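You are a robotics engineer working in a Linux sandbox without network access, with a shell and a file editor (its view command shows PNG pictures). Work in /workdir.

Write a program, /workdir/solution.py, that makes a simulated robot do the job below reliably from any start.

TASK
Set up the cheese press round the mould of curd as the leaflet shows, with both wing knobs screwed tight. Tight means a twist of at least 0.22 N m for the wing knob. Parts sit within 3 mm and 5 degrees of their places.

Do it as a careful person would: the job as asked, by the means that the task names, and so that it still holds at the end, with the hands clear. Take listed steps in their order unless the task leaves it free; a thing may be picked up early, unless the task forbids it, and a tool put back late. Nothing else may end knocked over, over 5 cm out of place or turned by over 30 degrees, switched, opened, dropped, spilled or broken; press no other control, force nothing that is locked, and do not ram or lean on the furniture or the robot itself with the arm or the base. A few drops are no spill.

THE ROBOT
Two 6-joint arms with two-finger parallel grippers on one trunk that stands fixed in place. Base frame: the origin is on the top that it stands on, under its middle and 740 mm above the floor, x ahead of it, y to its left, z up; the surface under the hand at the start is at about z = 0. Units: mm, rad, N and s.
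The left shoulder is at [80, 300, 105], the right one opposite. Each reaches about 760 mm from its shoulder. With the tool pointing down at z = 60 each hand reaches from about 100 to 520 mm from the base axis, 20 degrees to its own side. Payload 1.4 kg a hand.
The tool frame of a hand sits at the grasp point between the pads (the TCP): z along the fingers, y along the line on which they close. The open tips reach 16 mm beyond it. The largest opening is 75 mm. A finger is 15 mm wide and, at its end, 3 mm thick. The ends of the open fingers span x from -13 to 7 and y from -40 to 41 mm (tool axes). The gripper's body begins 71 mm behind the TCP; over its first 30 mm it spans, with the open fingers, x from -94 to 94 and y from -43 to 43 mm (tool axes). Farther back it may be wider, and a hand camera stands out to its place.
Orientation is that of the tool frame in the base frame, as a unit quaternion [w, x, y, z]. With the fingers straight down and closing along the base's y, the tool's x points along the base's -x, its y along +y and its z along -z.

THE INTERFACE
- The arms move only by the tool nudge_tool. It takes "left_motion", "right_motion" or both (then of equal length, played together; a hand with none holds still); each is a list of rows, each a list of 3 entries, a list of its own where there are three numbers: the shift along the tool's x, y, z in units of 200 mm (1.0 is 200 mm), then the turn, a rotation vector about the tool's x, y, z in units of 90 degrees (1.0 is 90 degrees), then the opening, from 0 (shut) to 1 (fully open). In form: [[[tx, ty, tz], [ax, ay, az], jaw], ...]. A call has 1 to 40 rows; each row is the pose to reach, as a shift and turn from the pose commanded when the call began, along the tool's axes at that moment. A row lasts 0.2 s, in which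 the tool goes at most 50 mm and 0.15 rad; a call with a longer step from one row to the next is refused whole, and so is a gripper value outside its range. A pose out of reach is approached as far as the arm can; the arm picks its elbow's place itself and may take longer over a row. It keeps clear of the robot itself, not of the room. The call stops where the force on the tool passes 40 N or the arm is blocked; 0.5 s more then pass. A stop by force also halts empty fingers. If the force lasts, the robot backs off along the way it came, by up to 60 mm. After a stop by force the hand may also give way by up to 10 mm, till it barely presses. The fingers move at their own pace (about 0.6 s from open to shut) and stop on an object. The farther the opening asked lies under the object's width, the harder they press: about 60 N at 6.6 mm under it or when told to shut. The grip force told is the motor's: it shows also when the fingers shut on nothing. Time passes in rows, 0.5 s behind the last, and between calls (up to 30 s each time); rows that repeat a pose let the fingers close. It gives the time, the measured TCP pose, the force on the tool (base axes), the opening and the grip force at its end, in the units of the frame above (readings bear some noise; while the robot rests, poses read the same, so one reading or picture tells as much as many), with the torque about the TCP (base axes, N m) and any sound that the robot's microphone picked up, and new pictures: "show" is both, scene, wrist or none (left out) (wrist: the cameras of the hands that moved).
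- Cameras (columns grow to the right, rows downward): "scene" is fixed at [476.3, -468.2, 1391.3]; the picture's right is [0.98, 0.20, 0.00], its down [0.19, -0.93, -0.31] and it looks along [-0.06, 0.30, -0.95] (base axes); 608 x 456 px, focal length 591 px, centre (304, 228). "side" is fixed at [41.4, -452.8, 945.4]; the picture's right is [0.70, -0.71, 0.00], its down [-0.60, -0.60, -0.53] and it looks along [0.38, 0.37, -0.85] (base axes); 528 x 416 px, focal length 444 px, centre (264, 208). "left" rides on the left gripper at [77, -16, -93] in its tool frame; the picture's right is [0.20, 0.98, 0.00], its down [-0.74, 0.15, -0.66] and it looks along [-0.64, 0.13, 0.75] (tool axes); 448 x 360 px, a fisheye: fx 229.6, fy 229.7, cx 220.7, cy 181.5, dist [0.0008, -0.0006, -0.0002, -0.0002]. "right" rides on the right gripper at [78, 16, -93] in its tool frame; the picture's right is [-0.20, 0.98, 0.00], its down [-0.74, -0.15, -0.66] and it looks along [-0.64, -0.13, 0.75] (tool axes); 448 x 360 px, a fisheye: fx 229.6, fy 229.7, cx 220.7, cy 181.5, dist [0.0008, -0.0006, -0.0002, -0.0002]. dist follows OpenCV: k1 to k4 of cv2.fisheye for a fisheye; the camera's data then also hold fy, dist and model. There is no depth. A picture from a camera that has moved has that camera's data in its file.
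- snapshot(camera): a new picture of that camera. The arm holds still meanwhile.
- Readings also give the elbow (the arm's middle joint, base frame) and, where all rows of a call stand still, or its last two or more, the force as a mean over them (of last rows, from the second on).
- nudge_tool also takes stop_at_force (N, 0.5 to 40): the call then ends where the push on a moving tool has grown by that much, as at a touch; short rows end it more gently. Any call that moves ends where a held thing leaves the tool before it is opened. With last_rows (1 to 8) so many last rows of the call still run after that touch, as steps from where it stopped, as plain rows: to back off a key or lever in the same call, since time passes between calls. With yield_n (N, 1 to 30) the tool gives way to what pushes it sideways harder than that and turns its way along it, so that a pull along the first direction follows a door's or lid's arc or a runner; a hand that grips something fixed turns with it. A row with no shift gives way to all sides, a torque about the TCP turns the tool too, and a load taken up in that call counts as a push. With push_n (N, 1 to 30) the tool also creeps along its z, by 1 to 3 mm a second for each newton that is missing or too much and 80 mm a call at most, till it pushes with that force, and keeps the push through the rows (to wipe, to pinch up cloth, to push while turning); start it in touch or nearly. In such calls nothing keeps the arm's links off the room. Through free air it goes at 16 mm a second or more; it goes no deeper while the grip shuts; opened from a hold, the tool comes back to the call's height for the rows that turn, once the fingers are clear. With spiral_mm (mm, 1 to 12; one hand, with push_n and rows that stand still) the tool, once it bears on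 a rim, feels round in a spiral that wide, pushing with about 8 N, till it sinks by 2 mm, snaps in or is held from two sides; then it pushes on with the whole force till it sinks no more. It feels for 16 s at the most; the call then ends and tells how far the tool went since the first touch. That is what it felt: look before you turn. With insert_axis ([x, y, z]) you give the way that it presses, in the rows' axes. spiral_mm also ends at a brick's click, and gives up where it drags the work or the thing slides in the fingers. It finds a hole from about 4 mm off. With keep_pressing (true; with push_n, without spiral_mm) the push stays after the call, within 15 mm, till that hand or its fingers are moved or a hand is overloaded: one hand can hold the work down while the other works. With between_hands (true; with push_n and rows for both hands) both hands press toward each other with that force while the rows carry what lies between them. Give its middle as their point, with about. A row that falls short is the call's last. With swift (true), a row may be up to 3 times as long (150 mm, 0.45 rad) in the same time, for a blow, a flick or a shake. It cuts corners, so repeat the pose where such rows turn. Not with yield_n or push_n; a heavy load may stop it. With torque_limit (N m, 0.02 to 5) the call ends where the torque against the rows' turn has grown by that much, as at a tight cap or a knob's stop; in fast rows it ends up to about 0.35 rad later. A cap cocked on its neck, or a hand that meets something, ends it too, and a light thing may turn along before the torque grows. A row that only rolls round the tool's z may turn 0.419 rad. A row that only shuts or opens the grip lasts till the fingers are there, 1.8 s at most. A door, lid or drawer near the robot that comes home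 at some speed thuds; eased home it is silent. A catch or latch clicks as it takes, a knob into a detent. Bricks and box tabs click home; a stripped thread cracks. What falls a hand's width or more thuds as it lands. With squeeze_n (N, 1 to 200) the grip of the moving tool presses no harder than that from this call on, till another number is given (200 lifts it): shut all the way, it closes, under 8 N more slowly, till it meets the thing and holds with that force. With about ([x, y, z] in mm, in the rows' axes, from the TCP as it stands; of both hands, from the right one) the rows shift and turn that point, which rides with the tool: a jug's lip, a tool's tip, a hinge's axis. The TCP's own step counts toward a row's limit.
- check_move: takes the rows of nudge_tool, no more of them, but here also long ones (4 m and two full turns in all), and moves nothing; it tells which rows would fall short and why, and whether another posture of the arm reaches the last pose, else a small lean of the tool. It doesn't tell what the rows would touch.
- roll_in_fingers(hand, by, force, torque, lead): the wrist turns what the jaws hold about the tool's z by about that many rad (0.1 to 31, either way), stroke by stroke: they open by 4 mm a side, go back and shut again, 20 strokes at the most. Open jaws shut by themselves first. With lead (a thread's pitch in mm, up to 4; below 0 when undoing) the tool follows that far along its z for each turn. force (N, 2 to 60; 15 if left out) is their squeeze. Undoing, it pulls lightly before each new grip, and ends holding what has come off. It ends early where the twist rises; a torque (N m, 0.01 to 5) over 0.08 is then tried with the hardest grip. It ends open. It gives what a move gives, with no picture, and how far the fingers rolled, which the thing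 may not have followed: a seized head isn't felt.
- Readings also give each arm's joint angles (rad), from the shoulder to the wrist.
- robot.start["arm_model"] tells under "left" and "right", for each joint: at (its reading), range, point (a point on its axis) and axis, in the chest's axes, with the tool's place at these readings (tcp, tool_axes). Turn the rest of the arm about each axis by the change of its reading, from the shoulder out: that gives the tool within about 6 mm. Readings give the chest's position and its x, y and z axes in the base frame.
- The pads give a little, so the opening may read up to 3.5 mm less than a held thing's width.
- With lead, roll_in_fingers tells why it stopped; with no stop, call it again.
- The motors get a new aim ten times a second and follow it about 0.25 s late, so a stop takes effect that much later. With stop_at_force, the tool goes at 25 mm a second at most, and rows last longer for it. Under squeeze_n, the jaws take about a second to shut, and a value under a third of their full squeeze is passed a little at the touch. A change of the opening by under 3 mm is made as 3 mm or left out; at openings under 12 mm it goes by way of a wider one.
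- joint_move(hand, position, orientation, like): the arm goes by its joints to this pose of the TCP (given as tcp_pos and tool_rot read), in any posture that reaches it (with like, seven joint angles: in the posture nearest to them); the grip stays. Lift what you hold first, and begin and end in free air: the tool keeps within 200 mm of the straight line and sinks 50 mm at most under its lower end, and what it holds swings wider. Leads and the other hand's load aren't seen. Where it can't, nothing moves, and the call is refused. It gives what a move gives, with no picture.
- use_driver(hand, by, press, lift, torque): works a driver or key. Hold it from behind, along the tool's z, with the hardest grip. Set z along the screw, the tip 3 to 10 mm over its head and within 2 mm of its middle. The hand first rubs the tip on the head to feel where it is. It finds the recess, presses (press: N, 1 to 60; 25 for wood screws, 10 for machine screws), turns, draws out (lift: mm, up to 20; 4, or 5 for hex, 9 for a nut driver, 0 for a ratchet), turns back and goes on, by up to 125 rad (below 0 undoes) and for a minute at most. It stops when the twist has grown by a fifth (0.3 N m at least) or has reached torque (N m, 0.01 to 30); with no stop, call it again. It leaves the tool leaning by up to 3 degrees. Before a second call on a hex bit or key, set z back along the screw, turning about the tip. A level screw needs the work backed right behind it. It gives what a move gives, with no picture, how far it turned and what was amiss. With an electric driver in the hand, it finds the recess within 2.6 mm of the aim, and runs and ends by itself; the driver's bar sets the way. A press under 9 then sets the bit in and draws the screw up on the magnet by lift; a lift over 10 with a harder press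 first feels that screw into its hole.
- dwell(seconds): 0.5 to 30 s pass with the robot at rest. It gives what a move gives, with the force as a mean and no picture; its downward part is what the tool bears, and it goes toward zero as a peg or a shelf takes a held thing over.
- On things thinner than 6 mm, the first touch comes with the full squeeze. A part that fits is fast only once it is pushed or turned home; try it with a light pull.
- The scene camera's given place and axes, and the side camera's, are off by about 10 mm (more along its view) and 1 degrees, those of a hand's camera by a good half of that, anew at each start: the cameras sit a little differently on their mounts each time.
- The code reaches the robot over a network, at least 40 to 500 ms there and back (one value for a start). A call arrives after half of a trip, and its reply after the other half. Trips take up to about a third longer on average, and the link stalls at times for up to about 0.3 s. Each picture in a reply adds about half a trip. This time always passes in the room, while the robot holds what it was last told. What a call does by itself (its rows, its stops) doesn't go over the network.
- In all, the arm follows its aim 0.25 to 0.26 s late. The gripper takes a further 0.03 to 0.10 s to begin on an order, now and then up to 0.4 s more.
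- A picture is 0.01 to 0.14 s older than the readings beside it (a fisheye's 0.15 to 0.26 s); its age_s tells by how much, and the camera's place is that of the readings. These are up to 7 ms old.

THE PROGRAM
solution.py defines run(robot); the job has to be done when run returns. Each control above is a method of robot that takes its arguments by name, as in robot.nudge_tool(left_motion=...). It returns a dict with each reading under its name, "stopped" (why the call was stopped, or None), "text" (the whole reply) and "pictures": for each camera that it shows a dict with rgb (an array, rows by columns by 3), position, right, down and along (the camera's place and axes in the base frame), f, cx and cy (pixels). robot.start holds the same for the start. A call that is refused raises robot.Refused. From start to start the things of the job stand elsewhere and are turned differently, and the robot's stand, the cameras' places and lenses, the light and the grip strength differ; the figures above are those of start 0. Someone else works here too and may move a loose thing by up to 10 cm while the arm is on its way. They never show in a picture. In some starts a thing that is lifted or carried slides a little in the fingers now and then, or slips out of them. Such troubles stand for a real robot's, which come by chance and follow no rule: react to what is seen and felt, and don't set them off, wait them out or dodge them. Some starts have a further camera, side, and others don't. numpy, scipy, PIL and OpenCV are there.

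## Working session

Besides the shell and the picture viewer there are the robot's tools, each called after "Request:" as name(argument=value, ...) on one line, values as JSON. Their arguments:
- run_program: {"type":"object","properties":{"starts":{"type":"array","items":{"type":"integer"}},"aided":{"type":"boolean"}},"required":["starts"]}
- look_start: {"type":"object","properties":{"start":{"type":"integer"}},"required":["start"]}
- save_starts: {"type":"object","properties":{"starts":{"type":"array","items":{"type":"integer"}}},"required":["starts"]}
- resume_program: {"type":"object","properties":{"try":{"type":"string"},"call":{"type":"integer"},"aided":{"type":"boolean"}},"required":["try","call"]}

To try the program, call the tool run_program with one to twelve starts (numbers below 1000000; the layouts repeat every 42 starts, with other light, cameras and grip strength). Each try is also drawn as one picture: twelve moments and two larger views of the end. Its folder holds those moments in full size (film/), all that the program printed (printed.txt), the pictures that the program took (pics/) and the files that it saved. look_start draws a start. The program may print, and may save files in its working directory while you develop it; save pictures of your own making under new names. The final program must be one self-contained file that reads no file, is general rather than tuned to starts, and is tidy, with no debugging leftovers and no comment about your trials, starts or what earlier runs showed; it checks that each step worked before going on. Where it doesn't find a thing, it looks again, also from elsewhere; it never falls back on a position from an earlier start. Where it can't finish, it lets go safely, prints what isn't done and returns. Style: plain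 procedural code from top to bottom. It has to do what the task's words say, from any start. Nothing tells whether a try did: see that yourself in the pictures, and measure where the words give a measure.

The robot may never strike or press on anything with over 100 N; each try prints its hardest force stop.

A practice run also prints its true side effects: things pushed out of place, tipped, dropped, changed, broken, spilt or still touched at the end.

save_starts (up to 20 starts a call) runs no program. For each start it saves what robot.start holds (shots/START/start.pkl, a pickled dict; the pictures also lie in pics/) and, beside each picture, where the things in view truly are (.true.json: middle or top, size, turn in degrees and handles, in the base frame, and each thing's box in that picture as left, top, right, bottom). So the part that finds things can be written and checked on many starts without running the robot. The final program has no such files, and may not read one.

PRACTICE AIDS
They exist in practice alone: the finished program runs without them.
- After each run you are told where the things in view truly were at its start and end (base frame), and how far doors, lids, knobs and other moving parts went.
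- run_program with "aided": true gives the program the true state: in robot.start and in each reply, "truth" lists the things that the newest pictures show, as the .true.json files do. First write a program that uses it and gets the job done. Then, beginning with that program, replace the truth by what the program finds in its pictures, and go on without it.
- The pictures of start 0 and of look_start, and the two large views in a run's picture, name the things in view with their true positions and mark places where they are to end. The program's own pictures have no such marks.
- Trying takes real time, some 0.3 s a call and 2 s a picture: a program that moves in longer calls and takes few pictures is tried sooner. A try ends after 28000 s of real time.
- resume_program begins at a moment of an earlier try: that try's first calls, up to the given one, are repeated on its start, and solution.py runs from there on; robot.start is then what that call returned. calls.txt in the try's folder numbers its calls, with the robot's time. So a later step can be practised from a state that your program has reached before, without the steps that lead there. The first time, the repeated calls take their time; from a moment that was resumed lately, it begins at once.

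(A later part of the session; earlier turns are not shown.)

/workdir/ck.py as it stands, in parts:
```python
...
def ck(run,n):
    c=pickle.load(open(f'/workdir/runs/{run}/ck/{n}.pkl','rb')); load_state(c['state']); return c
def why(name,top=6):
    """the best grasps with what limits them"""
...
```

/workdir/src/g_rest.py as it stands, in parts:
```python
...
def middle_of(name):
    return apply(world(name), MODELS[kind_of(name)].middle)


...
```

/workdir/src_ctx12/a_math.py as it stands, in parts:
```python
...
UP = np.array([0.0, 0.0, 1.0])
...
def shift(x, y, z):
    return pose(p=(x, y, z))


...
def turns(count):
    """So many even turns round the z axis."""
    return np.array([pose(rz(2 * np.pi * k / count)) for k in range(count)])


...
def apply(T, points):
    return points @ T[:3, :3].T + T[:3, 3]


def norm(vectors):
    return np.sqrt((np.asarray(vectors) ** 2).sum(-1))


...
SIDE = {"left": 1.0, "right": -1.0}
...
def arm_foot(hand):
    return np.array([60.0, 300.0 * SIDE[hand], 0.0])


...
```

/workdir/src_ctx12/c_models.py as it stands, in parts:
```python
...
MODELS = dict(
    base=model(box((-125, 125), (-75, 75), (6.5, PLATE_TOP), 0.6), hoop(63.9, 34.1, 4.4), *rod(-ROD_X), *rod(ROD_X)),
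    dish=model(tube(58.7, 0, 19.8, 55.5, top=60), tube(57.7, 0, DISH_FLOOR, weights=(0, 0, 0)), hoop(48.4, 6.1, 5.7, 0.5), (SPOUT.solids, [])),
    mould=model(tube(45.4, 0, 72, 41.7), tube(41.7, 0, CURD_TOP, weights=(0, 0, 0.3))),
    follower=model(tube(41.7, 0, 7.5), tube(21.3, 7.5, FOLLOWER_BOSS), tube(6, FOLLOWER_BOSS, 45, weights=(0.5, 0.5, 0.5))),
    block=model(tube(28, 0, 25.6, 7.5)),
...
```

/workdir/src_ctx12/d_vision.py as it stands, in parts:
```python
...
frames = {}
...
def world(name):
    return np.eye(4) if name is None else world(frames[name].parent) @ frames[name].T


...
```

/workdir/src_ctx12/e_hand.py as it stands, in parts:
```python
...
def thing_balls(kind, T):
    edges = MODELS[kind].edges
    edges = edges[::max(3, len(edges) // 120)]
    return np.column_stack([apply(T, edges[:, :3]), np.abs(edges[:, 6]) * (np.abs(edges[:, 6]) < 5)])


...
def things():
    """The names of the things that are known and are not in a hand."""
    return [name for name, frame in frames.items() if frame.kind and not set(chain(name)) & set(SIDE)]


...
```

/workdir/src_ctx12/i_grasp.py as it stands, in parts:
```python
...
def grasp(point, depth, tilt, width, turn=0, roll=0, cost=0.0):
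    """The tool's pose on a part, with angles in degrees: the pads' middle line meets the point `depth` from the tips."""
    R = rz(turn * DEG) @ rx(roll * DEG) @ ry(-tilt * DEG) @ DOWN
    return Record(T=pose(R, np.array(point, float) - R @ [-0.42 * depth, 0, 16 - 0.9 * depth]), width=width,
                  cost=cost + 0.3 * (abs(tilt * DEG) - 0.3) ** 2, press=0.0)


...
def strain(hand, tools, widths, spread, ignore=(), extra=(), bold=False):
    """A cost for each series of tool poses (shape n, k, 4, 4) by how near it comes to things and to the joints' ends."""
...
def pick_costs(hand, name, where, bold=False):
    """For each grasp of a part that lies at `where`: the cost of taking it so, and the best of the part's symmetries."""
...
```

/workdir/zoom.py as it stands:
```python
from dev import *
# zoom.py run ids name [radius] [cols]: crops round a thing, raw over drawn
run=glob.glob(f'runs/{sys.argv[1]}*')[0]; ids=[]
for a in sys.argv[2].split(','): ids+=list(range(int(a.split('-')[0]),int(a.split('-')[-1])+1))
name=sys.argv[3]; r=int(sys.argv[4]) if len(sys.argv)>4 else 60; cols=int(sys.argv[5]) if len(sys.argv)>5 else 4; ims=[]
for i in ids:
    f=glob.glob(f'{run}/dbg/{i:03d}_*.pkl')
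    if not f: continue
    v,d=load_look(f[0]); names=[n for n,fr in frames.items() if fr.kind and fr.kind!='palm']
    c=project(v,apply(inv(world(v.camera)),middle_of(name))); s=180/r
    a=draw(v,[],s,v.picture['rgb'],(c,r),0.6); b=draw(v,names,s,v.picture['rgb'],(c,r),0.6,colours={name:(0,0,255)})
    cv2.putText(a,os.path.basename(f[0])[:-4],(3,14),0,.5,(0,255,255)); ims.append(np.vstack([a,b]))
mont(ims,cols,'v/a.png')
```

Request:
run_program(starts=[22,9,117,124,87,90,92,94,95,96,97,98], aided=true)

```text
start 22: the program ran to its end; ended at 1944 s after 1092 calls; force stops 0; side effects: none; picture: runs/051_start22/film.png
truly, at the start (base frame, mm): cheese press base middle [431.0, -64.0, 112.0], turned -86.0 degrees; whey dish middle [176.0, 174.0, 11.0], turned 88.0 degrees; curd mould middle [239.0, -443.0, 36.0], turned 73.0 degrees; follower disc middle [349.0, -276.0, 23.0], turned -80.0 degrees; pusher block middle [404.0, -431.0, 13.0], turned -15.0 degrees; wooden pressing bar middle [175.0, -109.0, 16.0], turned 133.0 degrees; gauge pin middle [513.0, 135.0, 53.0], turned -127.0 degrees; press spring middle [367.0, 129.0, 19.0], turned 157.0 degrees; press spring middle [549.0, -90.0, 19.0], turned -133.0 degrees; metal cross bar middle [260.0, -25.0, 19.0], turned -65.0 degrees; nylon washer middle [559.0, 288.0, 23.0], turned -127.0 degrees; nylon washer middle [529.0, 248.0, 23.0], turned -127.0 degrees; wing knob middle [506.0, -247.0, 10.0], turned 179.0 degrees; wing knob middle [236.0, -324.0, 10.0], turned 48.0 degrees; peg board middle [536.0, 211.0, 18.0], turned -127.0 degrees; leaflet middle [661.0, -366.0, 133.0], turned -93.0 degrees
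truly, at the end (base frame, mm): cheese press base middle [431.0, -65.0, 112.0], turned -86.0 degrees; whey dish middle [422.0, -67.0, 40.0], turned -86.0 degrees; curd mould middle [429.0, -66.0, 70.0], turned -177.0 degrees; follower disc middle [430.0, -66.0, 101.0], turned -76.0 degrees; pusher block middle [430.0, -66.0, 127.0], turned 33.0 degrees; wooden pressing bar middle [431.0, -65.0, 150.0], turned -86.0 degrees; gauge pin middle [430.0, -65.0, 202.0], turned -123.0 degrees; press spring middle [424.0, 29.0, 178.0], turned -169.0 degrees; press spring middle [437.0, -159.0, 179.0], turned -170.0 degrees; metal cross bar middle [429.0, -65.0, 202.0], turned -86.0 degrees; nylon washer middle [438.0, -161.0, 210.0], turned -178.0 degrees; nylon washer middle [423.0, 30.0, 210.0], turned -168.0 degrees; wing knob middle [424.0, 30.0, 224.0], turned -110.0 degrees; wing knob middle [437.0, -160.0, 224.0], turned 59.0 degrees
The press is set up.

start 9: the program ran to its end; ended at 759 s after 500 calls; force stops 0; side effects: none; picture: runs/051_start9/film.png
truly, at the start (base frame, mm): cheese press base middle [434.0, 61.0, 112.0], turned -87.0 degrees; whey dish middle [227.0, 369.0, 11.0], turned 35.0 degrees; curd mould middle [291.0, -174.0, 36.0], turned -86.0 degrees; follower disc middle [405.0, -199.0, 23.0], turned 171.0 degrees; pusher block middle [317.0, -381.0, 13.0], turned -154.0 degrees; wooden pressing bar middle [166.0, -9.0, 10.0], turned -97.0 degrees; gauge pin middle [496.0, 235.0, 53.0], turned -87.0 degrees; press spring middle [195.0, 245.0, 19.0], turned -72.0 degrees; press spring middle [522.0, 473.0, 19.0], turned -15.0 degrees; metal cross bar middle [311.0, 63.0, 19.0], turned -86.0 degrees; nylon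 washer middle [432.0, 382.0, 23.0], turned -87.0 degrees; nylon washer middle [435.0, 332.0, 23.0], turned -87.0 degrees; wing knob middle [121.0, -217.0, 9.0], turned -129.0 degrees; wing knob middle [304.0, -286.0, 10.0], turned -71.0 degrees; peg board middle [464.0, 308.0, 18.0], turned -87.0 degrees; leaflet middle [639.0, -251.0, 133.0], turned -90.0 degrees
truly, at the end (base frame, mm): cheese press base middle [434.0, 61.0, 112.0], turned -87.0 degrees; whey dish middle [426.0, 61.0, 41.0], turned -87.0 degrees; curd mould middle [433.0, 61.0, 70.0], turned -53.0 degrees; follower disc middle [433.0, 62.0, 101.0], turned -170.0 degrees; pusher block middle [434.0, 62.0, 128.0], turned -164.0 degrees; wooden pressing bar middle [434.0, 60.0, 150.0], turned -87.0 degrees; gauge pin middle [497.0, 235.0, 53.0], turned -87.0 degrees; press spring middle [429.0, 155.0, 179.0], turned 5.0 degrees; press spring middle [440.0, -35.0, 179.0], turned -58.0 degrees; metal cross bar middle [433.0, 60.0, 203.0], turned -87.0 degrees; nylon washer middle [439.0, -34.0, 210.0], turned -97.0 degrees; nylon washer middle [428.0, 155.0, 210.0], turned -97.0 degrees; wing knob middle [121.0, -217.0, 9.0], turned -129.0 degrees; wing knob middle [304.0, -286.0, 10.0], turned -71.0 degrees; peg board middle [465.0, 309.0, 18.0], turned -87.0 degrees
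fit knob 1: there is no way to take the knob 1
fit knob 1: there is no way to take the knob 1
fit knob 1: there is no way to take the knob 1
fit knob 1: there is no way to take the knob 1
fit knob 1: there is no way to take the knob 1
fit knob 1: there is no way to take the knob 1
fit knob 1: there is no way to take the knob 1
fit knob 1: there is no way to take the knob 1
fit knob 1: there is no way to take the knob 1
fit knob 1: there is no way to take the knob 1
Not done: fit knob 1, fit knob 2, tighten knob 2, tighten knob 1, fit pin

start 117: the program ran to its end; ended at 459 s after 330 calls; force stops 0; side effects: none; picture: runs/051_start117/film.png
truly, at the start (base frame, mm): cheese press base middle [511.0, -229.0, 112.0], turned 180.0 degrees; whey dish middle [211.0, 11.0, 11.0], turned -72.0 degrees; curd mould middle [272.0, -636.0, 36.0], turned -82.0 degrees; follower disc middle [418.0, -485.0, 23.0], turned 65.0 degrees; pusher block middle [78.0, -477.0, 13.0], turned 25.0 degrees; wooden pressing bar middle [215.0, -244.0, 24.0], turned -72.0 degrees; gauge pin middle [478.0, -65.0, 53.0], turned -90.0 degrees; press spring middle [648.0, 41.0, 19.0], turned 31.0 degrees; press spring middle [317.0, 120.0, 19.0], turned 53.0 degrees; metal cross bar middle [278.0, -223.0, 19.0], turned -72.0 degrees; nylon washer middle [422.0, 85.0, 23.0], turned -90.0 degrees; nylon washer middle [422.0, 35.0, 23.0], turned -90.0 degrees; wing knob middle [247.0, -419.0, 10.0], turned 149.0 degrees; wing knob middle [245.0, -495.0, 10.0], turned -137.0 degrees; bar rest middle [247.0, -233.0, 7.0], turned -72.0 degrees; peg board middle [450.0, 10.0, 18.0], turned -90.0 degrees
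truly, at the end (base frame, mm): cheese press base middle [478.0, -237.0, 112.0], turned -160.0 degrees; whey dish middle [474.0, -228.0, 41.0], turned -160.0 degrees; curd mould middle [476.0, -236.0, 70.0], turned -31.0 degrees; follower disc middle [475.0, -236.0, 101.0], turned 100.0 degrees; pusher block middle [476.0, -236.0, 128.0], turned 166.0 degrees; wooden pressing bar middle [477.0, -237.0, 150.0], turned 20.0 degrees; gauge pin middle [478.0, -65.0, 53.0], turned -90.0 degrees; press spring middle [648.0, 41.0, 19.0], turned 31.0 degrees; press spring middle [317.0, 120.0, 19.0], turned 53.0 degrees; metal cross bar middle [278.0, -223.0, 19.0], turned -72.0 degrees; nylon washer middle [422.0, 85.0, 23.0], turned -90.0 degrees; nylon washer middle [422.0, 35.0, 23.0], turned -90.0 degrees; wing knob middle [247.0, -419.0, 10.0], turned 149.0 degrees; wing knob middle [245.0, -495.0, 10.0], turned -137.0 degrees; plum cordial bottle middle [260.0, 790.0, 83.0], turned 0.0 degrees; bar rest middle [247.0, -233.0, 7.0], turned -72.0 degrees
fit spring 1: there is no way to take the spring 1
fit spring 1: there is no way to take the spring 1
fit spring 1: there is no way to take the spring 1
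fit spring 1: there is no way to take the spring 1
fit spring 1: there is no way to take the spring 1
fit spring 1: there is no way to take the spring 1
fit spring 1: there is no way to take the spring 1
fit spring 1: there is no way to take the spring 1
fit spring 1: there is no way to take the spring 1
fit spring 1: there is no way to take the spring 1
Not done: fit spring 1, fit spring 2, fit metal_bar, fit washer 1, fit washer 2, fit knob 1, fit knob 2, tighten knob 2, tighten knob 1, fit pin

start 124: the program ran to its end; ended at 3058 s after 980 calls; force stops 0; side effects: none; picture: runs/051_start124/film.png
truly, at the start (base frame, mm): cheese press base middle [483.0, -104.0, 112.0], turned -179.0 degrees; whey dish middle [175.0, 124.0, 11.0], turned -29.0 degrees; curd mould middle [459.0, -475.0, 36.0], turned 86.0 degrees; follower disc middle [486.0, -312.0, 23.0], turned 110.0 degrees; pusher block middle [334.0, -603.0, 13.0], turned -53.0 degrees; wooden pressing bar middle [182.0, -236.0, 19.0], turned 72.0 degrees; gauge pin middle [433.0, 45.0, 53.0], turned -102.0 degrees; press spring middle [556.0, 23.0, 19.0], turned 147.0 degrees; press spring middle [481.0, 284.0, 19.0], turned 18.0 degrees; metal cross bar middle [282.0, -142.0, 19.0], turned -109.0 degrees; nylon washer middle [409.0, 204.0, 23.0], turned -102.0 degrees; nylon washer middle [399.0, 155.0, 23.0], turned -102.0 degrees; wing knob middle [288.0, -298.0, 10.0], turned -92.0 degrees; wing knob middle [362.0, -317.0, 10.0], turned 127.0 degrees; peg board middle [421.0, 124.0, 18.0], turned -102.0 degrees; bar rest middle [251.0, -131.0, 7.0], turned -109.0 degrees
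truly, at the end (base frame, mm): cheese press base middle [482.0, -106.0, 112.0], turned 180.0 degrees; whey dish middle [482.0, -114.0, 41.0], turned 0.0 degrees; curd mould middle [480.0, -106.0, 70.0], turned 134.0 degrees; follower disc middle [480.0, -106.0, 101.0], turned 140.0 degrees; pusher block middle [481.0, -106.0, 128.0], turned 36.0 degrees; wooden pressing bar middle [481.0, -107.0, 150.0], turned 180.0 degrees; gauge pin middle [433.0, 46.0, 53.0], turned -102.0 degrees; press spring middle [576.0, -106.0, 179.0], turned 145.0 degrees; press spring middle [386.0, -107.0, 179.0], turned 4.0 degrees; metal cross bar middle [481.0, -107.0, 203.0], turned -180.0 degrees; nylon washer middle [501.0, -118.0, 210.0], turned -19.0 degrees; nylon washer middle [576.0, -106.0, 210.0], turned -127.0 degrees; wing knob middle [288.0, -298.0, 10.0], turned -92.0 degrees; wing knob middle [362.0, -317.0, 10.0], turned 127.0 degrees; plum cordial bottle middle [260.0, 890.0, 83.0], turned 0.0 degrees
fit washer 2: the washer 2 isn't seen in its seat
fit washer 2: the washer 2 isn't seen in its seat
fit washer 2: the washer 2 isn't seen in its seat
fit washer 2: the washer 2 isn't seen in its seat
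fit washer 2: the washer 2 isn't seen in its seat
fit washer 2: the washer 2 isn't seen in its seat
fit washer 2: the washer 2 isn't seen in its seat
fit washer 2: the washer 2 isn't seen in its seat
fit washer 2: the washer 2 isn't seen in its seat
fit washer 2: the washer 2 isn't seen in its seat
Not done: fit washer 2, fit knob 1, fit knob 2, tighten knob 2, tighten knob 1, fit pin

start 87: the program ran to its end; ended at 1937 s after 1194 calls; force stops 0; side effects: none; picture: runs/051_start87/film.png
truly, at the start (base frame, mm): cheese press base middle [517.0, -42.0, 112.0], turned 7.0 degrees; whey dish middle [167.0, 131.0, 11.0], turned -93.0 degrees; curd mould middle [352.0, -280.0, 36.0], turned -84.0 degrees; follower disc middle [469.0, -282.0, 23.0], turned -174.0 degrees; pusher block middle [429.0, -467.0, 13.0], turned 146.0 degrees; wooden pressing bar middle [227.0, -108.0, 24.0], turned -83.0 degrees; gauge pin middle [532.0, 113.0, 53.0], turned -83.0 degrees; press spring middle [473.0, 408.0, 19.0], turned -85.0 degrees; press spring middle [556.0, 338.0, 19.0], turned -11.0 degrees; metal cross bar middle [293.0, -100.0, 19.0], turned -83.0 degrees; nylon washer middle [459.0, 256.0, 23.0], turned -83.0 degrees; nylon washer middle [465.0, 206.0, 23.0], turned -83.0 degrees; wing knob middle [131.0, -180.0, 10.0], turned 9.0 degrees; wing knob middle [273.0, -409.0, 10.0], turned -22.0 degrees; peg board middle [496.0, 185.0, 18.0], turned -83.0 degrees; bar rest middle [260.0, -104.0, 7.0], turned -83.0 degrees
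truly, at the end (base frame, mm): cheese press base middle [486.0, -42.0, 112.0], turned 16.0 degrees; whey dish middle [484.0, -34.0, 40.0], turned -164.0 degrees; curd mould middle [485.0, -43.0, 70.0], turned -87.0 degrees; follower disc middle [485.0, -43.0, 101.0], turned -83.0 degrees; pusher block middle [486.0, -43.0, 127.0], turned 173.0 degrees; wooden pressing bar middle [486.0, -42.0, 150.0], turned -164.0 degrees; gauge pin middle [486.0, -44.0, 202.0], turned -63.0 degrees; press spring middle [578.0, -16.0, 179.0], turned -159.0 degrees; press spring middle [394.0, -69.0, 178.0], turned -131.0 degrees; metal cross bar middle [486.0, -43.0, 202.0], turned -164.0 degrees; nylon washer middle [395.0, -69.0, 209.0], turned -175.0 degrees; nylon washer middle [578.0, -16.0, 210.0], turned -141.0 degrees; wing knob middle [578.0, -17.0, 225.0], turned 28.0 degrees; wing knob middle [395.0, -68.0, 224.0], turned -140.0 degrees
fit follower: the follower isn't where it was
The press is set up.

start 90: the program ran to its end; ended at 2880 s after 1136 calls; force stops 0; side effects: none; picture: runs/051_start90/film.png
truly, at the start (base frame, mm): cheese press base middle [511.0, 157.0, 112.0], turned -176.0 degrees; whey dish middle [181.0, 481.0, 11.0], turned -41.0 degrees; curd mould middle [256.0, -65.0, 36.0], turned -5.0 degrees; follower disc middle [31.0, -147.0, 23.0], turned 6.0 degrees; pusher block middle [376.0, -275.0, 13.0], turned 70.0 degrees; wooden pressing bar middle [153.0, -55.0, 10.0], turned 84.0 degrees; gauge pin middle [484.0, 303.0, 53.0], turned -78.0 degrees; press spring middle [384.0, 519.0, 19.0], turned 84.0 degrees; press spring middle [206.0, 359.0, 19.0], turned -101.0 degrees; metal cross bar middle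 [254.0, 153.0, 19.0], turned -82.0 degrees; nylon washer middle [397.0, 437.0, 23.0], turned -78.0 degrees; nylon washer middle [408.0, 388.0, 23.0], turned -78.0 degrees; wing knob middle [396.0, -167.0, 10.0], turned -3.0 degrees; wing knob middle [264.0, -208.0, 10.0], turned -13.0 degrees; peg board middle [441.0, 370.0, 18.0], turned -78.0 degrees; leaflet middle [575.0, -197.0, 133.0], turned -99.0 degrees
truly, at the end (base frame, mm): cheese press base middle [479.0, 131.0, 112.0], turned -156.0 degrees; whey dish middle [482.0, 123.0, 41.0], turned 24.0 degrees; curd mould middle [478.0, 131.0, 70.0], turned 33.0 degrees; follower disc middle [479.0, 131.0, 101.0], turned 172.0 degrees; pusher block middle [479.0, 131.0, 128.0], turned 95.0 degrees; wooden pressing bar middle [479.0, 132.0, 151.0], turned -156.0 degrees; gauge pin middle [461.0, 343.0, 53.0], turned -63.0 degrees; press spring middle [566.0, 169.0, 179.0], turned 60.0 degrees; press spring middle [392.0, 140.0, 40.0], turned -84.0 degrees; metal cross bar middle [254.0, 153.0, 19.0], turned -82.0 degrees; nylon washer middle [371.0, 473.0, 23.0], turned -77.0 degrees; nylon washer middle [383.0, 425.0, 23.0], turned -76.0 degrees; wing knob middle [396.0, -167.0, 10.0], turned -3.0 degrees; wing knob middle [264.0, -208.0, 10.0], turned -13.0 degrees; peg board middle [416.0, 407.0, 18.0], turned -75.0 degrees; bar rest middle [221.0, 149.0, 7.0], turned -82.0 degrees
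fit follower: the left arm fell short
fit follower: the left arm fell short
fit follower: the left arm fell short
fit follower: the left arm fell short
fit follower: the left arm fell short
fit follower: the left arm fell short
fit block: stopped in row 6 (right hand): the held thing left the tool; the commanded pose is now the measured one
fit spring 2: the spring 2 isn't seen in its seat
fit spring 2: the spring 2 isn't seen in its seat
fit spring 2: the spring 2 isn't seen in its seat
fit spring 2: the spring 2 isn't seen in its seat
fit spring 2: the spring 2 isn't seen in its seat
fit spring 2: the spring 2 isn't seen in its seat
fit spring 2: the spring 2 isn't seen in its seat
fit spring 2: the spring 2 isn't seen in its seat
fit spring 2: the spring 2 isn't seen in its seat
fit spring 2: the spring 2 isn't seen in its seat
Not done: fit spring 2, fit metal_bar, fit washer 1, fit washer 2, fit knob 1, fit knob 2, tighten knob 2, tighten knob 1, fit pin

start 92: the program ran to its end; ended at 2807 s after 1518 calls; force stops 0; side effects: none; picture: runs/051_start92/film.png
truly, at the start (base frame, mm): cheese press base middle [510.0, 100.0, 112.0], turned 5.0 degrees; whey dish middle [246.0, 301.0, 11.0], turned -96.0 degrees; curd mould middle [127.0, -96.0, 36.0], turned 175.0 degrees; follower disc middle [423.0, -161.0, 23.0], turned -90.0 degrees; pusher block middle [258.0, -135.0, 13.0], turned -95.0 degrees; wooden pressing bar middle [248.0, 81.0, 24.0], turned -93.0 degrees; gauge pin middle [477.0, 277.0, 53.0], turned -84.0 degrees; press spring middle [460.0, 321.0, 29.0], turned -55.0 degrees; press spring middle [569.0, 295.0, 19.0], turned -36.0 degrees; metal cross bar middle [313.0, 77.0, 19.0], turned -93.0 degrees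; nylon washer middle [405.0, 420.0, 23.0], turned -84.0 degrees; nylon washer middle [410.0, 370.0, 23.0], turned -84.0 degrees; wing knob middle [452.0, -272.0, 10.0], turned 146.0 degrees; wing knob middle [404.0, -53.0, 10.0], turned -30.0 degrees; peg board middle [441.0, 349.0, 18.0], turned -84.0 degrees; leaflet middle [641.0, -260.0, 133.0], turned -98.0 degrees
truly, at the end (base frame, mm): cheese press base middle [479.0, 149.0, 112.0], turned -4.0 degrees; whey dish middle [477.0, 142.0, 40.0], turned -6.0 degrees; curd mould middle [479.0, 151.0, 70.0], turned -148.0 degrees; follower disc middle [480.0, 150.0, 101.0], turned -97.0 degrees; pusher block middle [480.0, 151.0, 127.0], turned -102.0 degrees; wooden pressing bar middle [480.0, 148.0, 150.0], turned 176.0 degrees; gauge pin middle [478.0, 148.0, 202.0], turned -88.0 degrees; press spring middle [385.0, 156.0, 178.0], turned -42.0 degrees; press spring middle [574.0, 141.0, 179.0], turned 5.0 degrees; metal cross bar middle [479.0, 148.0, 202.0], turned 176.0 degrees; nylon washer middle [384.0, 155.0, 209.0], turned -135.0 degrees; nylon washer middle [574.0, 141.0, 210.0], turned -88.0 degrees; wing knob middle [384.0, 156.0, 224.0], turned -101.0 degrees; wing knob middle [574.0, 142.0, 225.0], turned 39.0 degrees; peg board middle [442.0, 348.0, 18.0], turned -83.0 degrees
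fit wooden_bar: the wooden_bar doesn't go in
fit wooden_bar: there is no way to take the wooden_bar
The press is set up.

start 94: the program ran to its end; ended at 2118 s after 1109 calls; force stops 0; side effects: none; picture: runs/051_start94/film.png
truly, at the start (base frame, mm): cheese press base middle [420.0, 200.0, 112.0], turned -90.0 degrees; whey dish middle [269.0, 511.0, 11.0], turned -106.0 degrees; curd mould middle [296.0, 2.0, 36.0], turned -96.0 degrees; follower disc middle [471.0, -21.0, 23.0], turned 115.0 degrees; pusher block middle [320.0, -169.0, 13.0], turned -152.0 degrees; wooden pressing bar middle [183.0, -49.0, 10.0], turned 80.0 degrees; gauge pin middle [459.0, 412.0, 53.0], turned -91.0 degrees; press spring middle [546.0, 284.0, 19.0], turned -102.0 degrees; press spring middle [566.0, 397.0, 19.0], turned -83.0 degrees; metal cross bar middle [251.0, 223.0, 19.0], turned -78.0 degrees; nylon washer middle [406.0, 563.0, 23.0], turned -91.0 degrees; nylon washer middle [405.0, 513.0, 23.0], turned -91.0 degrees; wing knob middle [346.0, -255.0, 10.0], turned -160.0 degrees; wing knob middle [297.0, -92.0, 10.0], turned -153.0 degrees; peg board middle [433.0, 488.0, 18.0], turned -91.0 degrees; leaflet middle [667.0, -124.0, 133.0], turned -89.0 degrees
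truly, at the end (base frame, mm): cheese press base middle [421.0, 202.0, 112.0], turned -90.0 degrees; whey dish middle [414.0, 204.0, 40.0], turned -92.0 degrees; curd mould middle [421.0, 203.0, 69.0], turned -78.0 degrees; follower disc middle [422.0, 203.0, 101.0], turned 128.0 degrees; pusher block middle [423.0, 203.0, 127.0], turned -109.0 degrees; wooden pressing bar middle [421.0, 202.0, 150.0], turned 90.0 degrees; gauge pin middle [422.0, 202.0, 202.0], turned -120.0 degrees; press spring middle [421.0, 297.0, 179.0], turned -68.0 degrees; press spring middle [422.0, 108.0, 178.0], turned -83.0 degrees; metal cross bar middle [422.0, 202.0, 202.0], turned -90.0 degrees; nylon washer middle [422.0, 107.0, 209.0], turned -145.0 degrees; nylon washer middle [421.0, 297.0, 210.0], turned -110.0 degrees; wing knob middle [422.0, 107.0, 224.0], turned -163.0 degrees; wing knob middle [420.0, 297.0, 225.0], turned 152.0 degrees; peg board middle [435.0, 487.0, 18.0], turned -92.0 degrees; bar rest middle [219.0, 216.0, 7.0], turned -78.0 degrees
The press is set up.

start 95: the program ran to its end; ended at 1937 s after 1138 calls; force stops 0; side effects: none; picture: runs/051_start95/film.png
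truly, at the start (base frame, mm): cheese press base middle [454.0, 41.0, 112.0], turned -88.0 degrees; whey dish middle [224.0, 398.0, 11.0], turned -41.0 degrees; curd mould middle [287.0, -143.0, 36.0], turned -121.0 degrees; follower disc middle [430.0, -165.0, 23.0], turned -78.0 degrees; pusher block middle [432.0, -275.0, 13.0], turned 86.0 degrees; wooden pressing bar middle [144.0, -44.0, 10.0], turned -90.0 degrees; gauge pin middle [469.0, 268.0, 53.0], turned -91.0 degrees; press spring middle [562.0, 223.0, 19.0], turned -70.0 degrees; press spring middle [350.0, 383.0, 19.0], turned 90.0 degrees; metal cross bar middle [296.0, 127.0, 19.0], turned -109.0 degrees; nylon washer middle [415.0, 419.0, 23.0], turned -91.0 degrees; nylon washer middle [414.0, 369.0, 23.0], turned -91.0 degrees; wing knob middle [240.0, -283.0, 10.0], turned -86.0 degrees; wing knob middle [321.0, -380.0, 10.0], turned 110.0 degrees; peg board middle [442.0, 344.0, 18.0], turned -91.0 degrees; leaflet middle [627.0, -318.0, 133.0], turned -87.0 degrees
truly, at the end (base frame, mm): cheese press base middle [460.0, 46.0, 112.0], turned -92.0 degrees; whey dish middle [452.0, 45.0, 40.0], turned -92.0 degrees; curd mould middle [459.0, 47.0, 70.0], turned -91.0 degrees; follower disc middle [460.0, 48.0, 101.0], turned -65.0 degrees; pusher block middle [461.0, 47.0, 127.0], turned 84.0 degrees; wooden pressing bar middle [460.0, 46.0, 150.0], turned -92.0 degrees; gauge pin middle [461.0, 46.0, 202.0], turned -152.0 degrees; press spring middle [457.0, -48.0, 178.0], turned -117.0 degrees; press spring middle [464.0, 140.0, 179.0], turned 104.0 degrees; metal cross bar middle [460.0, 47.0, 202.0], turned -92.0 degrees; nylon washer middle [463.0, 141.0, 210.0], turned -167.0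 degrees; nylon washer middle [458.0, -49.0, 209.0], turned 176.0 degrees; wing knob middle [463.0, 141.0, 225.0], turned 108.0 degrees; wing knob middle [457.0, -49.0, 224.0], turned -43.0 degrees; peg board middle [443.0, 343.0, 18.0], turned -91.0 degrees; bar rest middle [264.0, 137.0, 7.0], turned -109.0 degrees
The press is set up.

start 96: the program ran to its end; ended at 2384 s after 1285 calls; force stops 0; side effects: none; picture: runs/051_start96/film.png
truly, at the start (base frame, mm): cheese press base middle [486.0, 205.0, 112.0], turned -2.0 degrees; whey dish middle [220.0, 426.0, 11.0], turned 129.0 degrees; curd mould middle [230.0, -63.0, 36.0], turned 139.0 degrees; follower disc middle [427.0, -197.0, 23.0], turned -91.0 degrees; pusher block middle [318.0, -194.0, 13.0], turned -5.0 degrees; wooden pressing bar middle [204.0, 165.0, 24.0], turned -69.0 degrees; gauge pin middle [504.0, 356.0, 53.0], turned -86.0 degrees; press spring middle [289.0, 576.0, 19.0], turned -178.0 degrees; press spring middle [341.0, 405.0, 19.0], turned 13.0 degrees; metal cross bar middle [296.0, 150.0, 19.0], turned -77.0 degrees; nylon washer middle [439.0, 502.0, 23.0], turned -86.0 degrees; nylon washer middle [442.0, 453.0, 23.0], turned -86.0 degrees; wing knob middle [240.0, -226.0, 10.0], turned -21.0 degrees; wing knob middle [498.0, 54.0, 10.0], turned -100.0 degrees; peg board middle [471.0, 429.0, 18.0], turned -86.0 degrees; bar rest middle [264.0, 142.0, 7.0], turned -77.0 degrees
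truly, at the end (base frame, mm): cheese press base middle [470.0, 193.0, 112.0], turned 16.0 degrees; whey dish middle [467.0, 199.0, 40.0], turned -163.0 degrees; curd mould middle [471.0, 192.0, 70.0], turned -171.0 degrees; follower disc middle [472.0, 191.0, 101.0], turned -59.0 degrees; pusher block middle [472.0, 192.0, 127.0], turned 10.0 degrees; wooden pressing bar middle [470.0, 193.0, 150.0], turned -165.0 degrees; gauge pin middle [470.0, 193.0, 202.0], turned -86.0 degrees; press spring middle [562.0, 218.0, 179.0], turned 167.0 degrees; press spring middle [379.0, 167.0, 178.0], turned -3.0 degrees; metal cross bar middle [470.0, 192.0, 202.0], turned 15.0 degrees; nylon washer middle [562.0, 217.0, 210.0], turned -118.0 degrees; nylon washer middle [379.0, 167.0, 210.0], turned -127.0 degrees; wing knob middle [379.0, 167.0, 224.0], turned 13.0 degrees; wing knob middle [562.0, 218.0, 224.0], turned -3.0 degrees; peg board middle [470.0, 428.0, 18.0], turned -87.0 degrees; bar rest middle [264.0, 142.0, 7.0], turned -77.0 degrees
The press is set up.

start 97: the program ran to its end; ended at 2315 s after 1432 calls; force stops 0; side effects: none; picture: runs/051_start97/film.png
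truly, at the start (base frame, mm): cheese press base middle [533.0, 154.0, 112.0], turned 17.0 degrees; whey dish middle [209.0, 451.0, 11.0], turned -145.0 degrees; curd mould middle [146.0, 8.0, 36.0], turned 14.0 degrees; follower disc middle [473.0, -61.0, 23.0], turned -74.0 degrees; pusher block middle [492.0, -229.0, 13.0], turned -22.0 degrees; wooden pressing bar middle [274.0, 91.0, 24.0], turned 112.0 degrees; gauge pin middle [558.0, 338.0, 53.0], turned -100.0 degrees; press spring middle [340.0, 482.0, 19.0], turned 102.0 degrees; press spring middle [584.0, 583.0, 19.0], turned 115.0 degrees; metal cross bar middle [321.0, 111.0, 19.0], turned -70.0 degrees; nylon washer middle [528.0, 495.0, 23.0], turned -100.0 degrees; nylon washer middle [520.0, 446.0, 23.0], turned -100.0 degrees; wing knob middle [362.0, -309.0, 10.0], turned 157.0 degrees; wing knob middle [287.0, -92.0, 10.0], turned -21.0 degrees; leaflet middle [666.0, -190.0, 133.0], turned -93.0 degrees; peg board middle [543.0, 417.0, 18.0], turned -100.0 degrees
truly, at the end (base frame, mm): cheese press base middle [511.0, 185.0, 112.0], turned 26.0 degrees; whey dish middle [508.0, 192.0, 40.0], turned -155.0 degrees; curd mould middle [511.0, 185.0, 70.0], turned 86.0 degrees; follower disc middle [512.0, 184.0, 101.0], turned -49.0 degrees; pusher block middle [513.0, 184.0, 127.0], turned 64.0 degrees; wooden pressing bar middle [512.0, 185.0, 150.0], turned -154.0 degrees; gauge pin middle [511.0, 184.0, 202.0], turned -103.0 degrees; press spring middle [427.0, 143.0, 178.0], turned 79.0 degrees; press spring middle [597.0, 226.0, 179.0], turned 83.0 degrees; metal cross bar middle [511.0, 184.0, 202.0], turned 26.0 degrees; nylon washer middle [597.0, 226.0, 210.0], turned -130.0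 degrees; nylon washer middle [427.0, 142.0, 209.0], turned 116.0 degrees; wing knob middle [426.0, 143.0, 224.0], turned -64.0 degrees; wing knob middle [597.0, 227.0, 225.0], turned 41.0 degrees
fit knob 1: the knob 1 isn't seen on its rod
The press is set up.

start 98: the program ran to its end; ended at 1738 s after 1025 calls; force stops 0; side effects: none; picture: runs/051_start98/film.png
truly, at the start (base frame, mm): cheese press base middle [416.0, 154.0, 112.0], turned -92.0 degrees; whey dish middle [280.0, 413.0, 11.0], turned 28.0 degrees; curd mould middle [351.0, -158.0, 36.0], turned 73.0 degrees; follower disc middle [479.0, -184.0, 23.0], turned -177.0 degrees; pusher block middle [351.0, -46.0, 13.0], turned -93.0 degrees; wooden pressing bar middle [166.0, 7.0, 10.0], turned 111.0 degrees; gauge pin middle [487.0, 344.0, 53.0], turned -86.0 degrees; press spring middle [547.0, 147.0, 19.0], turned -91.0 degrees; press spring middle [607.0, 389.0, 19.0], turned 114.0 degrees; metal cross bar middle [230.0, 179.0, 19.0], turned -73.0 degrees; nylon washer middle [421.0, 490.0, 23.0], turned -86.0 degrees; nylon washer middle [424.0, 440.0, 23.0], turned -86.0 degrees; wing knob middle [400.0, -260.0, 10.0], turned -8.0 degrees; wing knob middle [213.0, -290.0, 10.0], turned 25.0 degrees; peg board middle [454.0, 417.0, 18.0], turned -86.0 degrees; bar rest middle [199.0, 169.0, 7.0], turned -73.0 degrees
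truly, at the end (base frame, mm): cheese press base middle [414.0, 156.0, 112.0], turned -92.0 degrees; whey dish middle [407.0, 156.0, 40.0], turned -92.0 degrees; curd mould middle [414.0, 156.0, 70.0], turned 115.0 degrees; follower disc middle [415.0, 156.0, 101.0], turned -134.0 degrees; pusher block middle [415.0, 155.0, 127.0], turned -65.0 degrees; wooden pressing bar middle [414.0, 156.0, 150.0], turned 88.0 degrees; gauge pin middle [415.0, 156.0, 203.0], turned -101.0 degrees; press spring middle [418.0, 251.0, 179.0], turned -25.0 degrees; press spring middle [411.0, 61.0, 178.0], turned 96.0 degrees; metal cross bar middle [415.0, 156.0, 202.0], turned -92.0 degrees; nylon washer middle [418.0, 251.0, 210.0], turned -114.0 degrees; nylon washer middle [412.0, 61.0, 209.0], turned -168.0 degrees; wing knob middle [412.0, 61.0, 224.0], turned -51.0 degrees; wing knob middle [417.0, 251.0, 225.0], turned 116.0 degrees; peg board middle [454.0, 416.0, 18.0], turned -86.0 degrees; bar rest middle [200.0, 169.0, 7.0], turned -73.0 degrees
The press is set up.
```

```bash
cd /workdir; ls runs | tail -12; W=170 ./lg 051_start9 '= fit knob 1' | head -20; W=170 ./lg 051_start117 '= fit spring 1' | head -12; grep -h survey runs/051_start9/log.txt runs/051_start117/log.txt | head
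```

```text
051_start117
051_start124
051_start22
051_start87
051_start9
051_start90
051_start92
051_start94
051_start95
051_start96
051_start97
051_start98
[412 ===== fit knob 1 checkpoint 412 cpu 65 wall 972 MB 322
[412 plan knob 1 left cost inf tilt 0 [-0. -3.36 25.8 ] None
[412 SETBACK there is no way to take the knob 1 
[413 look 117 scene 8 {'base': 0.77}
[414 look 118 side 9 {'base': 0.58}
[415 search scene unsure ['knob 1'] missing []
[416 search side unsure ['knob 1'] missing []
[417 search left unsure ['knob 1'] missing []
[418 search right unsure ['knob 1'] missing []
[420 search scene unsure ['knob 1'] missing []
[421 search side unsure ['knob 1'] missing []
[423 search left unsure [] missing []
[423 plan knob 1 left cost inf tilt 0 [-0. -3.36 25.8 ] None
[423 SETBACK there is no way to take the knob 1 
[424 look 133 scene 9 {'base': 0.7}
[425 look 134 side 7 {}
[426 search scene unsure ['knob 1'] missing []
[427 search side unsure ['knob 1'] missing []
[428 search left unsure [] missing []
[429 search right unsure [] missing []
[256 ===== fit spring 1 checkpoint 256 cpu 51 wall 588 MB 322
[256 plan spring 1 left cost inf tilt 0 [-3.78 0. 32.9 ] None
[256 SETBACK there is no way to take the spring 1 
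[257 look 81 scene 9 {'base': 0.71}
[258 look 82 side 9 {'base': 0.65}
[259 look 83 scene 10 {'spring 1': 0.9}
[259 search scene unsure ['spring 1'] missing []
[260 look 85 side 10 {'spring 1': 0.76}
[260 search side unsure [] missing []
[261 look 87 left 5 {}
[261 search left unsure [] missing []
[262 look 89 right 4 {}
[12 40s] survey {'base': 10, 'leaflet': 9, 'board': 12, 'dish': 16, 'mould': 9, 'follower': 10, 'block': 8, 'wooden_bar': 11, 'spring 1': 12, 'spring 2': 13, 'metal_bar': 10, 'washer 1': 12, 'washer 2': 12, 'knob 1': 10, 'knob 2': 9, 'pin': 10, 'rest': 11}
[8 20s] survey {'base': 6, 'board': 5, 'dish': 13, 'mould': 4, 'follower': 5, 'block': 2, 'wooden_bar': 3, 'spring 1': 7, 'spring 2': 5, 'metal_bar': 3, 'washer 1': 5, 'washer 2': 6, 'knob 1': 4, 'knob 2': 4, 'pin': 5, 'rest': 4}
```

```bash
cd /workdir; cat ck.py; cat lg; W=170 ./lg 051_start124 '= fit washer 2' | head -60
```

```text
from dev import *
def ck(run,n):
    c=pickle.load(open(f'/workdir/runs/{run}/ck/{n}.pkl','rb')); load_state(c['state']); return c
def why(name,top=6):
    """the best grasps with what limits them"""
    kind=kind_of(name); where=world(name); rows=[]
    for h in SIDE:
        for g in GRASPS[kind]:
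            for sy in SYMMETRY[kind]:
                at=where@sy@g.T
                if at[2,2]>=0.2: continue
                tools=np.array([at@shift(0,0,-b) for b in (0,22,60)]); qs=joints_for(h,tools); room=joint_room(qs).min()
                if room<0: continue
                rows.append((clearance(h,qs,wary_balls(h,opening_for(g.width)),[name],[(kind,where)],False,12).min(),h,at,qs,g,room))
    rows.sort(key=lambda r:-r[0])
    for c,h,at,qs,g,room in rows[:top]:
        b=wary_balls(h,opening_for(g.width)); al=things()
        each={o:round(clearance(h,qs,b,[x for x in al if x!=o],(),False,12).min(),1) for o in al+[None]}
        print(h,round(c,1),'room',round(room,2),'tcp',at[:3,3].round(),'z',at[:3,2].round(2),'w',g.width,{o:v for o,v in each.items() if v<each[None] or o is None})
#!/bin/bash
# lg RUN [from-pattern] : compact log
sed -n "/${2:-.}/,\$p" runs/$1/log.txt | cut -d' ' -f1,3- | tr -s ' ' | sed 's/\.0\b//g' | cut -c1-${W:-170}
[360 ===== fit washer 2 checkpoint 360 cpu 55 wall 968 MB 323
[360 plan washer 2 right cost 1.96 tilt 46 [-9.73 0. 8.78] None
[362 look 101 right 3 {'washer 2': 0.82}
[364 look 102 right 2 {'washer 2': 0.76}
[368 closed washer 2 23.2 [-1.89 -0.19 0.71]
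[370 look 103 right 2 {'washer 2': 0.64}
[370 place washer 2 cost 1.07 drop 4
[372 look 104 right 8 {'washer 2': 0.61}
[374 look 105 right 8 {'base': 0.58, 'washer 2': 0.64}
[376 lined up 1 2.5 [[0, 0.1, 5.3]]
[376 belief - truth [-4. -1. -1.]
[380 sunk [[2.6, 2, 4.1]] [0.7, 0.3, 4.1]
[381 sunk [[3.8, 2.6, 3.9]] [1.3, -0.2, 1.7]
[382 sunk [[4.8, 0.9, 4.2]] [1.4, 0.9, 4.3]
[383 sunk [[4.6, -0, 4.1]] [2.7, 1.2, 3.9]
[384 sunk [[10.3, -0.3, -3.8]] [6, 1.5, 2.6]
[385 seated [11.7 -1.29 7.99] [-1.9, -2.1, -0.2]
[389 look 106 right 9 {'washer 2': 0.37}
[389 placed washer 2 seen [0.37] [-92.2 0.44 214.85] high 5.5 lean 1.3
[391 look 107 right 5 {'washer 2': 0.26}
[391 placed washer 2 seen [0.26] [-96.24 1.5 216.17] high 6.7 lean 1.6
[391 SETBACK the washer 2 isn't seen in its seat 
[392 look 108 scene 9 {'base': 0.65, 'rest': 0.22}
[393 look 109 side 9 {'base': 0.69}
[394 look 110 scene 9 {}
[394 search scene unsure [] missing ['washer 2']
[395 look 112 side 9 {}
[395 search side unsure [] missing ['washer 2']
[396 search left unsure [] missing ['washer 2']
[397 look 116 right 4 {}
[397 search right unsure [] missing ['washer 2']
[400 look 118 scene 9 {}
[400 search scene unsure [] missing ['washer 2']
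[401 look 120 side 9 {}
[401 search side unsure [] missing ['washer 2']
[404 look 122 left 9 {}
[404 search left unsure [] missing ['washer 2']
[406 look 124 left 4 {}
[406 search left unsure [] missing ['washer 2']
[411 look 126 right 9 {}
[411 search right unsure [] missing ['washer 2']
[415 look 128 left 3 {}
[415 search left unsure [] missing ['washer 2']
[418 search right unsure [] missing ['washer 2']
[422 look 132 left 4 {}
[422 search left unsure [] missing ['washer 2']
[424 look 134 left 5 {}
[424 search left unsure [] missing ['washer 2']
[427 look 136 right 5 {}
[427 search right unsure [] missing ['washer 2']
[430 look 138 left 4 {}
[430 search left unsure [] missing ['washer 2']
[433 search right unsure [] missing ['washer 2']
[437 look 142 left 9 {}
[437 search left unsure [] missing ['washer 2']
[439 look 144 left 4 {}
[439 search left unsure [] missing ['washer 2']
[443 look 146 right 6 {}
[443 search right unsure [] missing ['washer 2']
[446 look 148 left 1 {}
```

```bash
cd /workdir; cat > t52.py <<'EOF'
from ck import *
ck('051_start9',412); print(world('knob 1'), world('knob 2')[:3,3]); why('knob 1',4)
kind='knob'; name='knob 1'; where=world(name)
rim, middle = thing_balls(kind, where), middle_of(name)
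others = [(MODELS[frames[other].kind].solids, world(other)) for other in things() if other != name]
tips = np.array([grasp((0, 0, 0), 1, tilt, 0, turn, roll).T for tilt in (-20, 0, 20, 35, 48) for turn in range(0, 360, 30) for roll in (0, -20, 20)])
print(apply(where, MODELS[kind].corners)[:, 2].min())
for way in turns(16)[:, :3, 0]:
    lane = rim[norm(np.cross(rim[:, :3] - middle, way)[:, 2:]) < 16]
    start = shift(*(middle + way * (((lane[:, :3] - middle) @ way - lane[:, 3]).min() - 11))[:2], 5)
    beyond = min(pick_costs(hand, name, shift(*50 * way) @ where)[0].min() for hand in SIDE)
    out=[]
    for hand in SIDE:
        tools = np.stack([shift(*step) @ start @ tips for step in (0 * UP, 40 * UP, 30 * way, 60 * way, 60 * way + 40 * UP)], 1)
        out+= [strain(hand, tools[:, :2], np.zeros(len(tips)), -14, bold=True).min(), strain(hand, tools[:, 2:], np.zeros(len(tips)), -14, [name], bold=True).min()]
    print(way.round(2), start[:2,3].round(), round(beyond,1), np.array(out))
ck('051_start117',256); print(world('spring 1')[:3,3], world('spring 2')[:3,3], world('base')[:3,3], arm_foot('left')); why('spring 1',4)
EOF
./py t52.py; ./py zoom.py 051_start124 104,105,106,107 "washer 2" 60 4
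```

```text
[[  -0.61   -0.     -0.79  122.34]
 [  -0.79    0.      0.61 -222.8 ]
 [   0.      1.     -0.      6.51]
 [   0.      0.      0.      1.  ]] [ 307.76 -279.5     9.07]
left -6.9 room 0.39 tcp [ 124. -202.   12.] z [-0.43 -0.56 -0.71] w 23 {None: np.float64(-6.9)}
left -14.7 room 0.21 tcp [ 123. -203.   14.] z [-0.31 -0.4  -0.87] w 23 {None: np.float64(-14.7)}
left -15.3 room 0.37 tcp [ 114. -215.   12.] z [-0.43 -0.56 -0.71] w 23 {None: np.float64(-15.3)}
right -21.4 room 0.21 tcp [ 108. -222.   17.] z [-0.16 -0.2  -0.97] w 23 {None: np.float64(-21.4)}
-2.654574308178244
[1. 0. 0.] [  79. -216.] 2.3 [ inf 3.93  inf 1.72]
[0.92 0.38 0.  ] [  79. -230.] 2.0 [ inf 3.38  inf 2.51]
[0.71 0.71 0.  ] [  88. -241.] 2.1 [ inf 2.43  inf 2.19]
[0.38 0.92 0.  ] [ 100. -247.] inf [ inf 1.41  inf 1.42]
[0. 1. 0.] [ 113. -246.] inf [ inf 1.4   inf 1.44]
[-0.38  0.92  0.  ] [ 123. -239.] inf [5.46  inf 2.22  inf]
[-0.71  0.71  0.  ] [ 130. -232.] inf [2.62  inf 1.56  inf]
[-0.92  0.38  0.  ] [ 136. -225.] inf [1.82  inf 1.36  inf]
[-1.  0.  0.] [ 139. -216.] inf [1.54  inf 1.36  inf]
[-0.92 -0.38  0.  ] [ 143. -203.] inf [1.44  inf 1.22  inf]
[-0.71 -0.71  0.  ] [ 138. -191.] inf [1.37  inf 1.22  inf]
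[-0.38 -0.92  0.  ] [ 127. -182.] inf [ 1.33   inf  1.24 10.49]
[-0. -1.  0.] [ 113. -179.] inf [1.32 4.52 1.43 2.25]
[ 0.38 -0.92  0.  ] [ 101. -185.] inf [ inf 4.53  inf 2.24]
[ 0.71 -0.71  0.  ] [  96. -198.] inf [ inf 4.54  inf 1.37]
[ 0.92 -0.38  0.  ] [  88. -205.] 3.3 [ inf 2.66  inf 1.36]
[657.11  36.54  -1.02] [323.94 116.84  -0.95] [ 482.01 -242.49   -0.73] [ 60. 300.   0.]
left -2.0 room 0.08 tcp [647.  39.  30.] z [ 0.74 -0.2  -0.64] w 21 {'board': np.float64(-2.0), None: np.float64(6.3)}
left -2.0 room 0.08 tcp [648.  42.  30.] z [ 0.66 -0.38 -0.64] w 21 {'board': np.float64(-2.0), None: np.float64(6.3)}
left -3.8 room 0.11 tcp [650.  44.  29.] z [ 0.57 -0.57 -0.59] w 21 {None: np.float64(-3.8)}
right -3.8 room 0.01 tcp [650.  29.  29.] z [ 0.57  0.57 -0.59] w 21 {None: np.float64(-3.8)}
```

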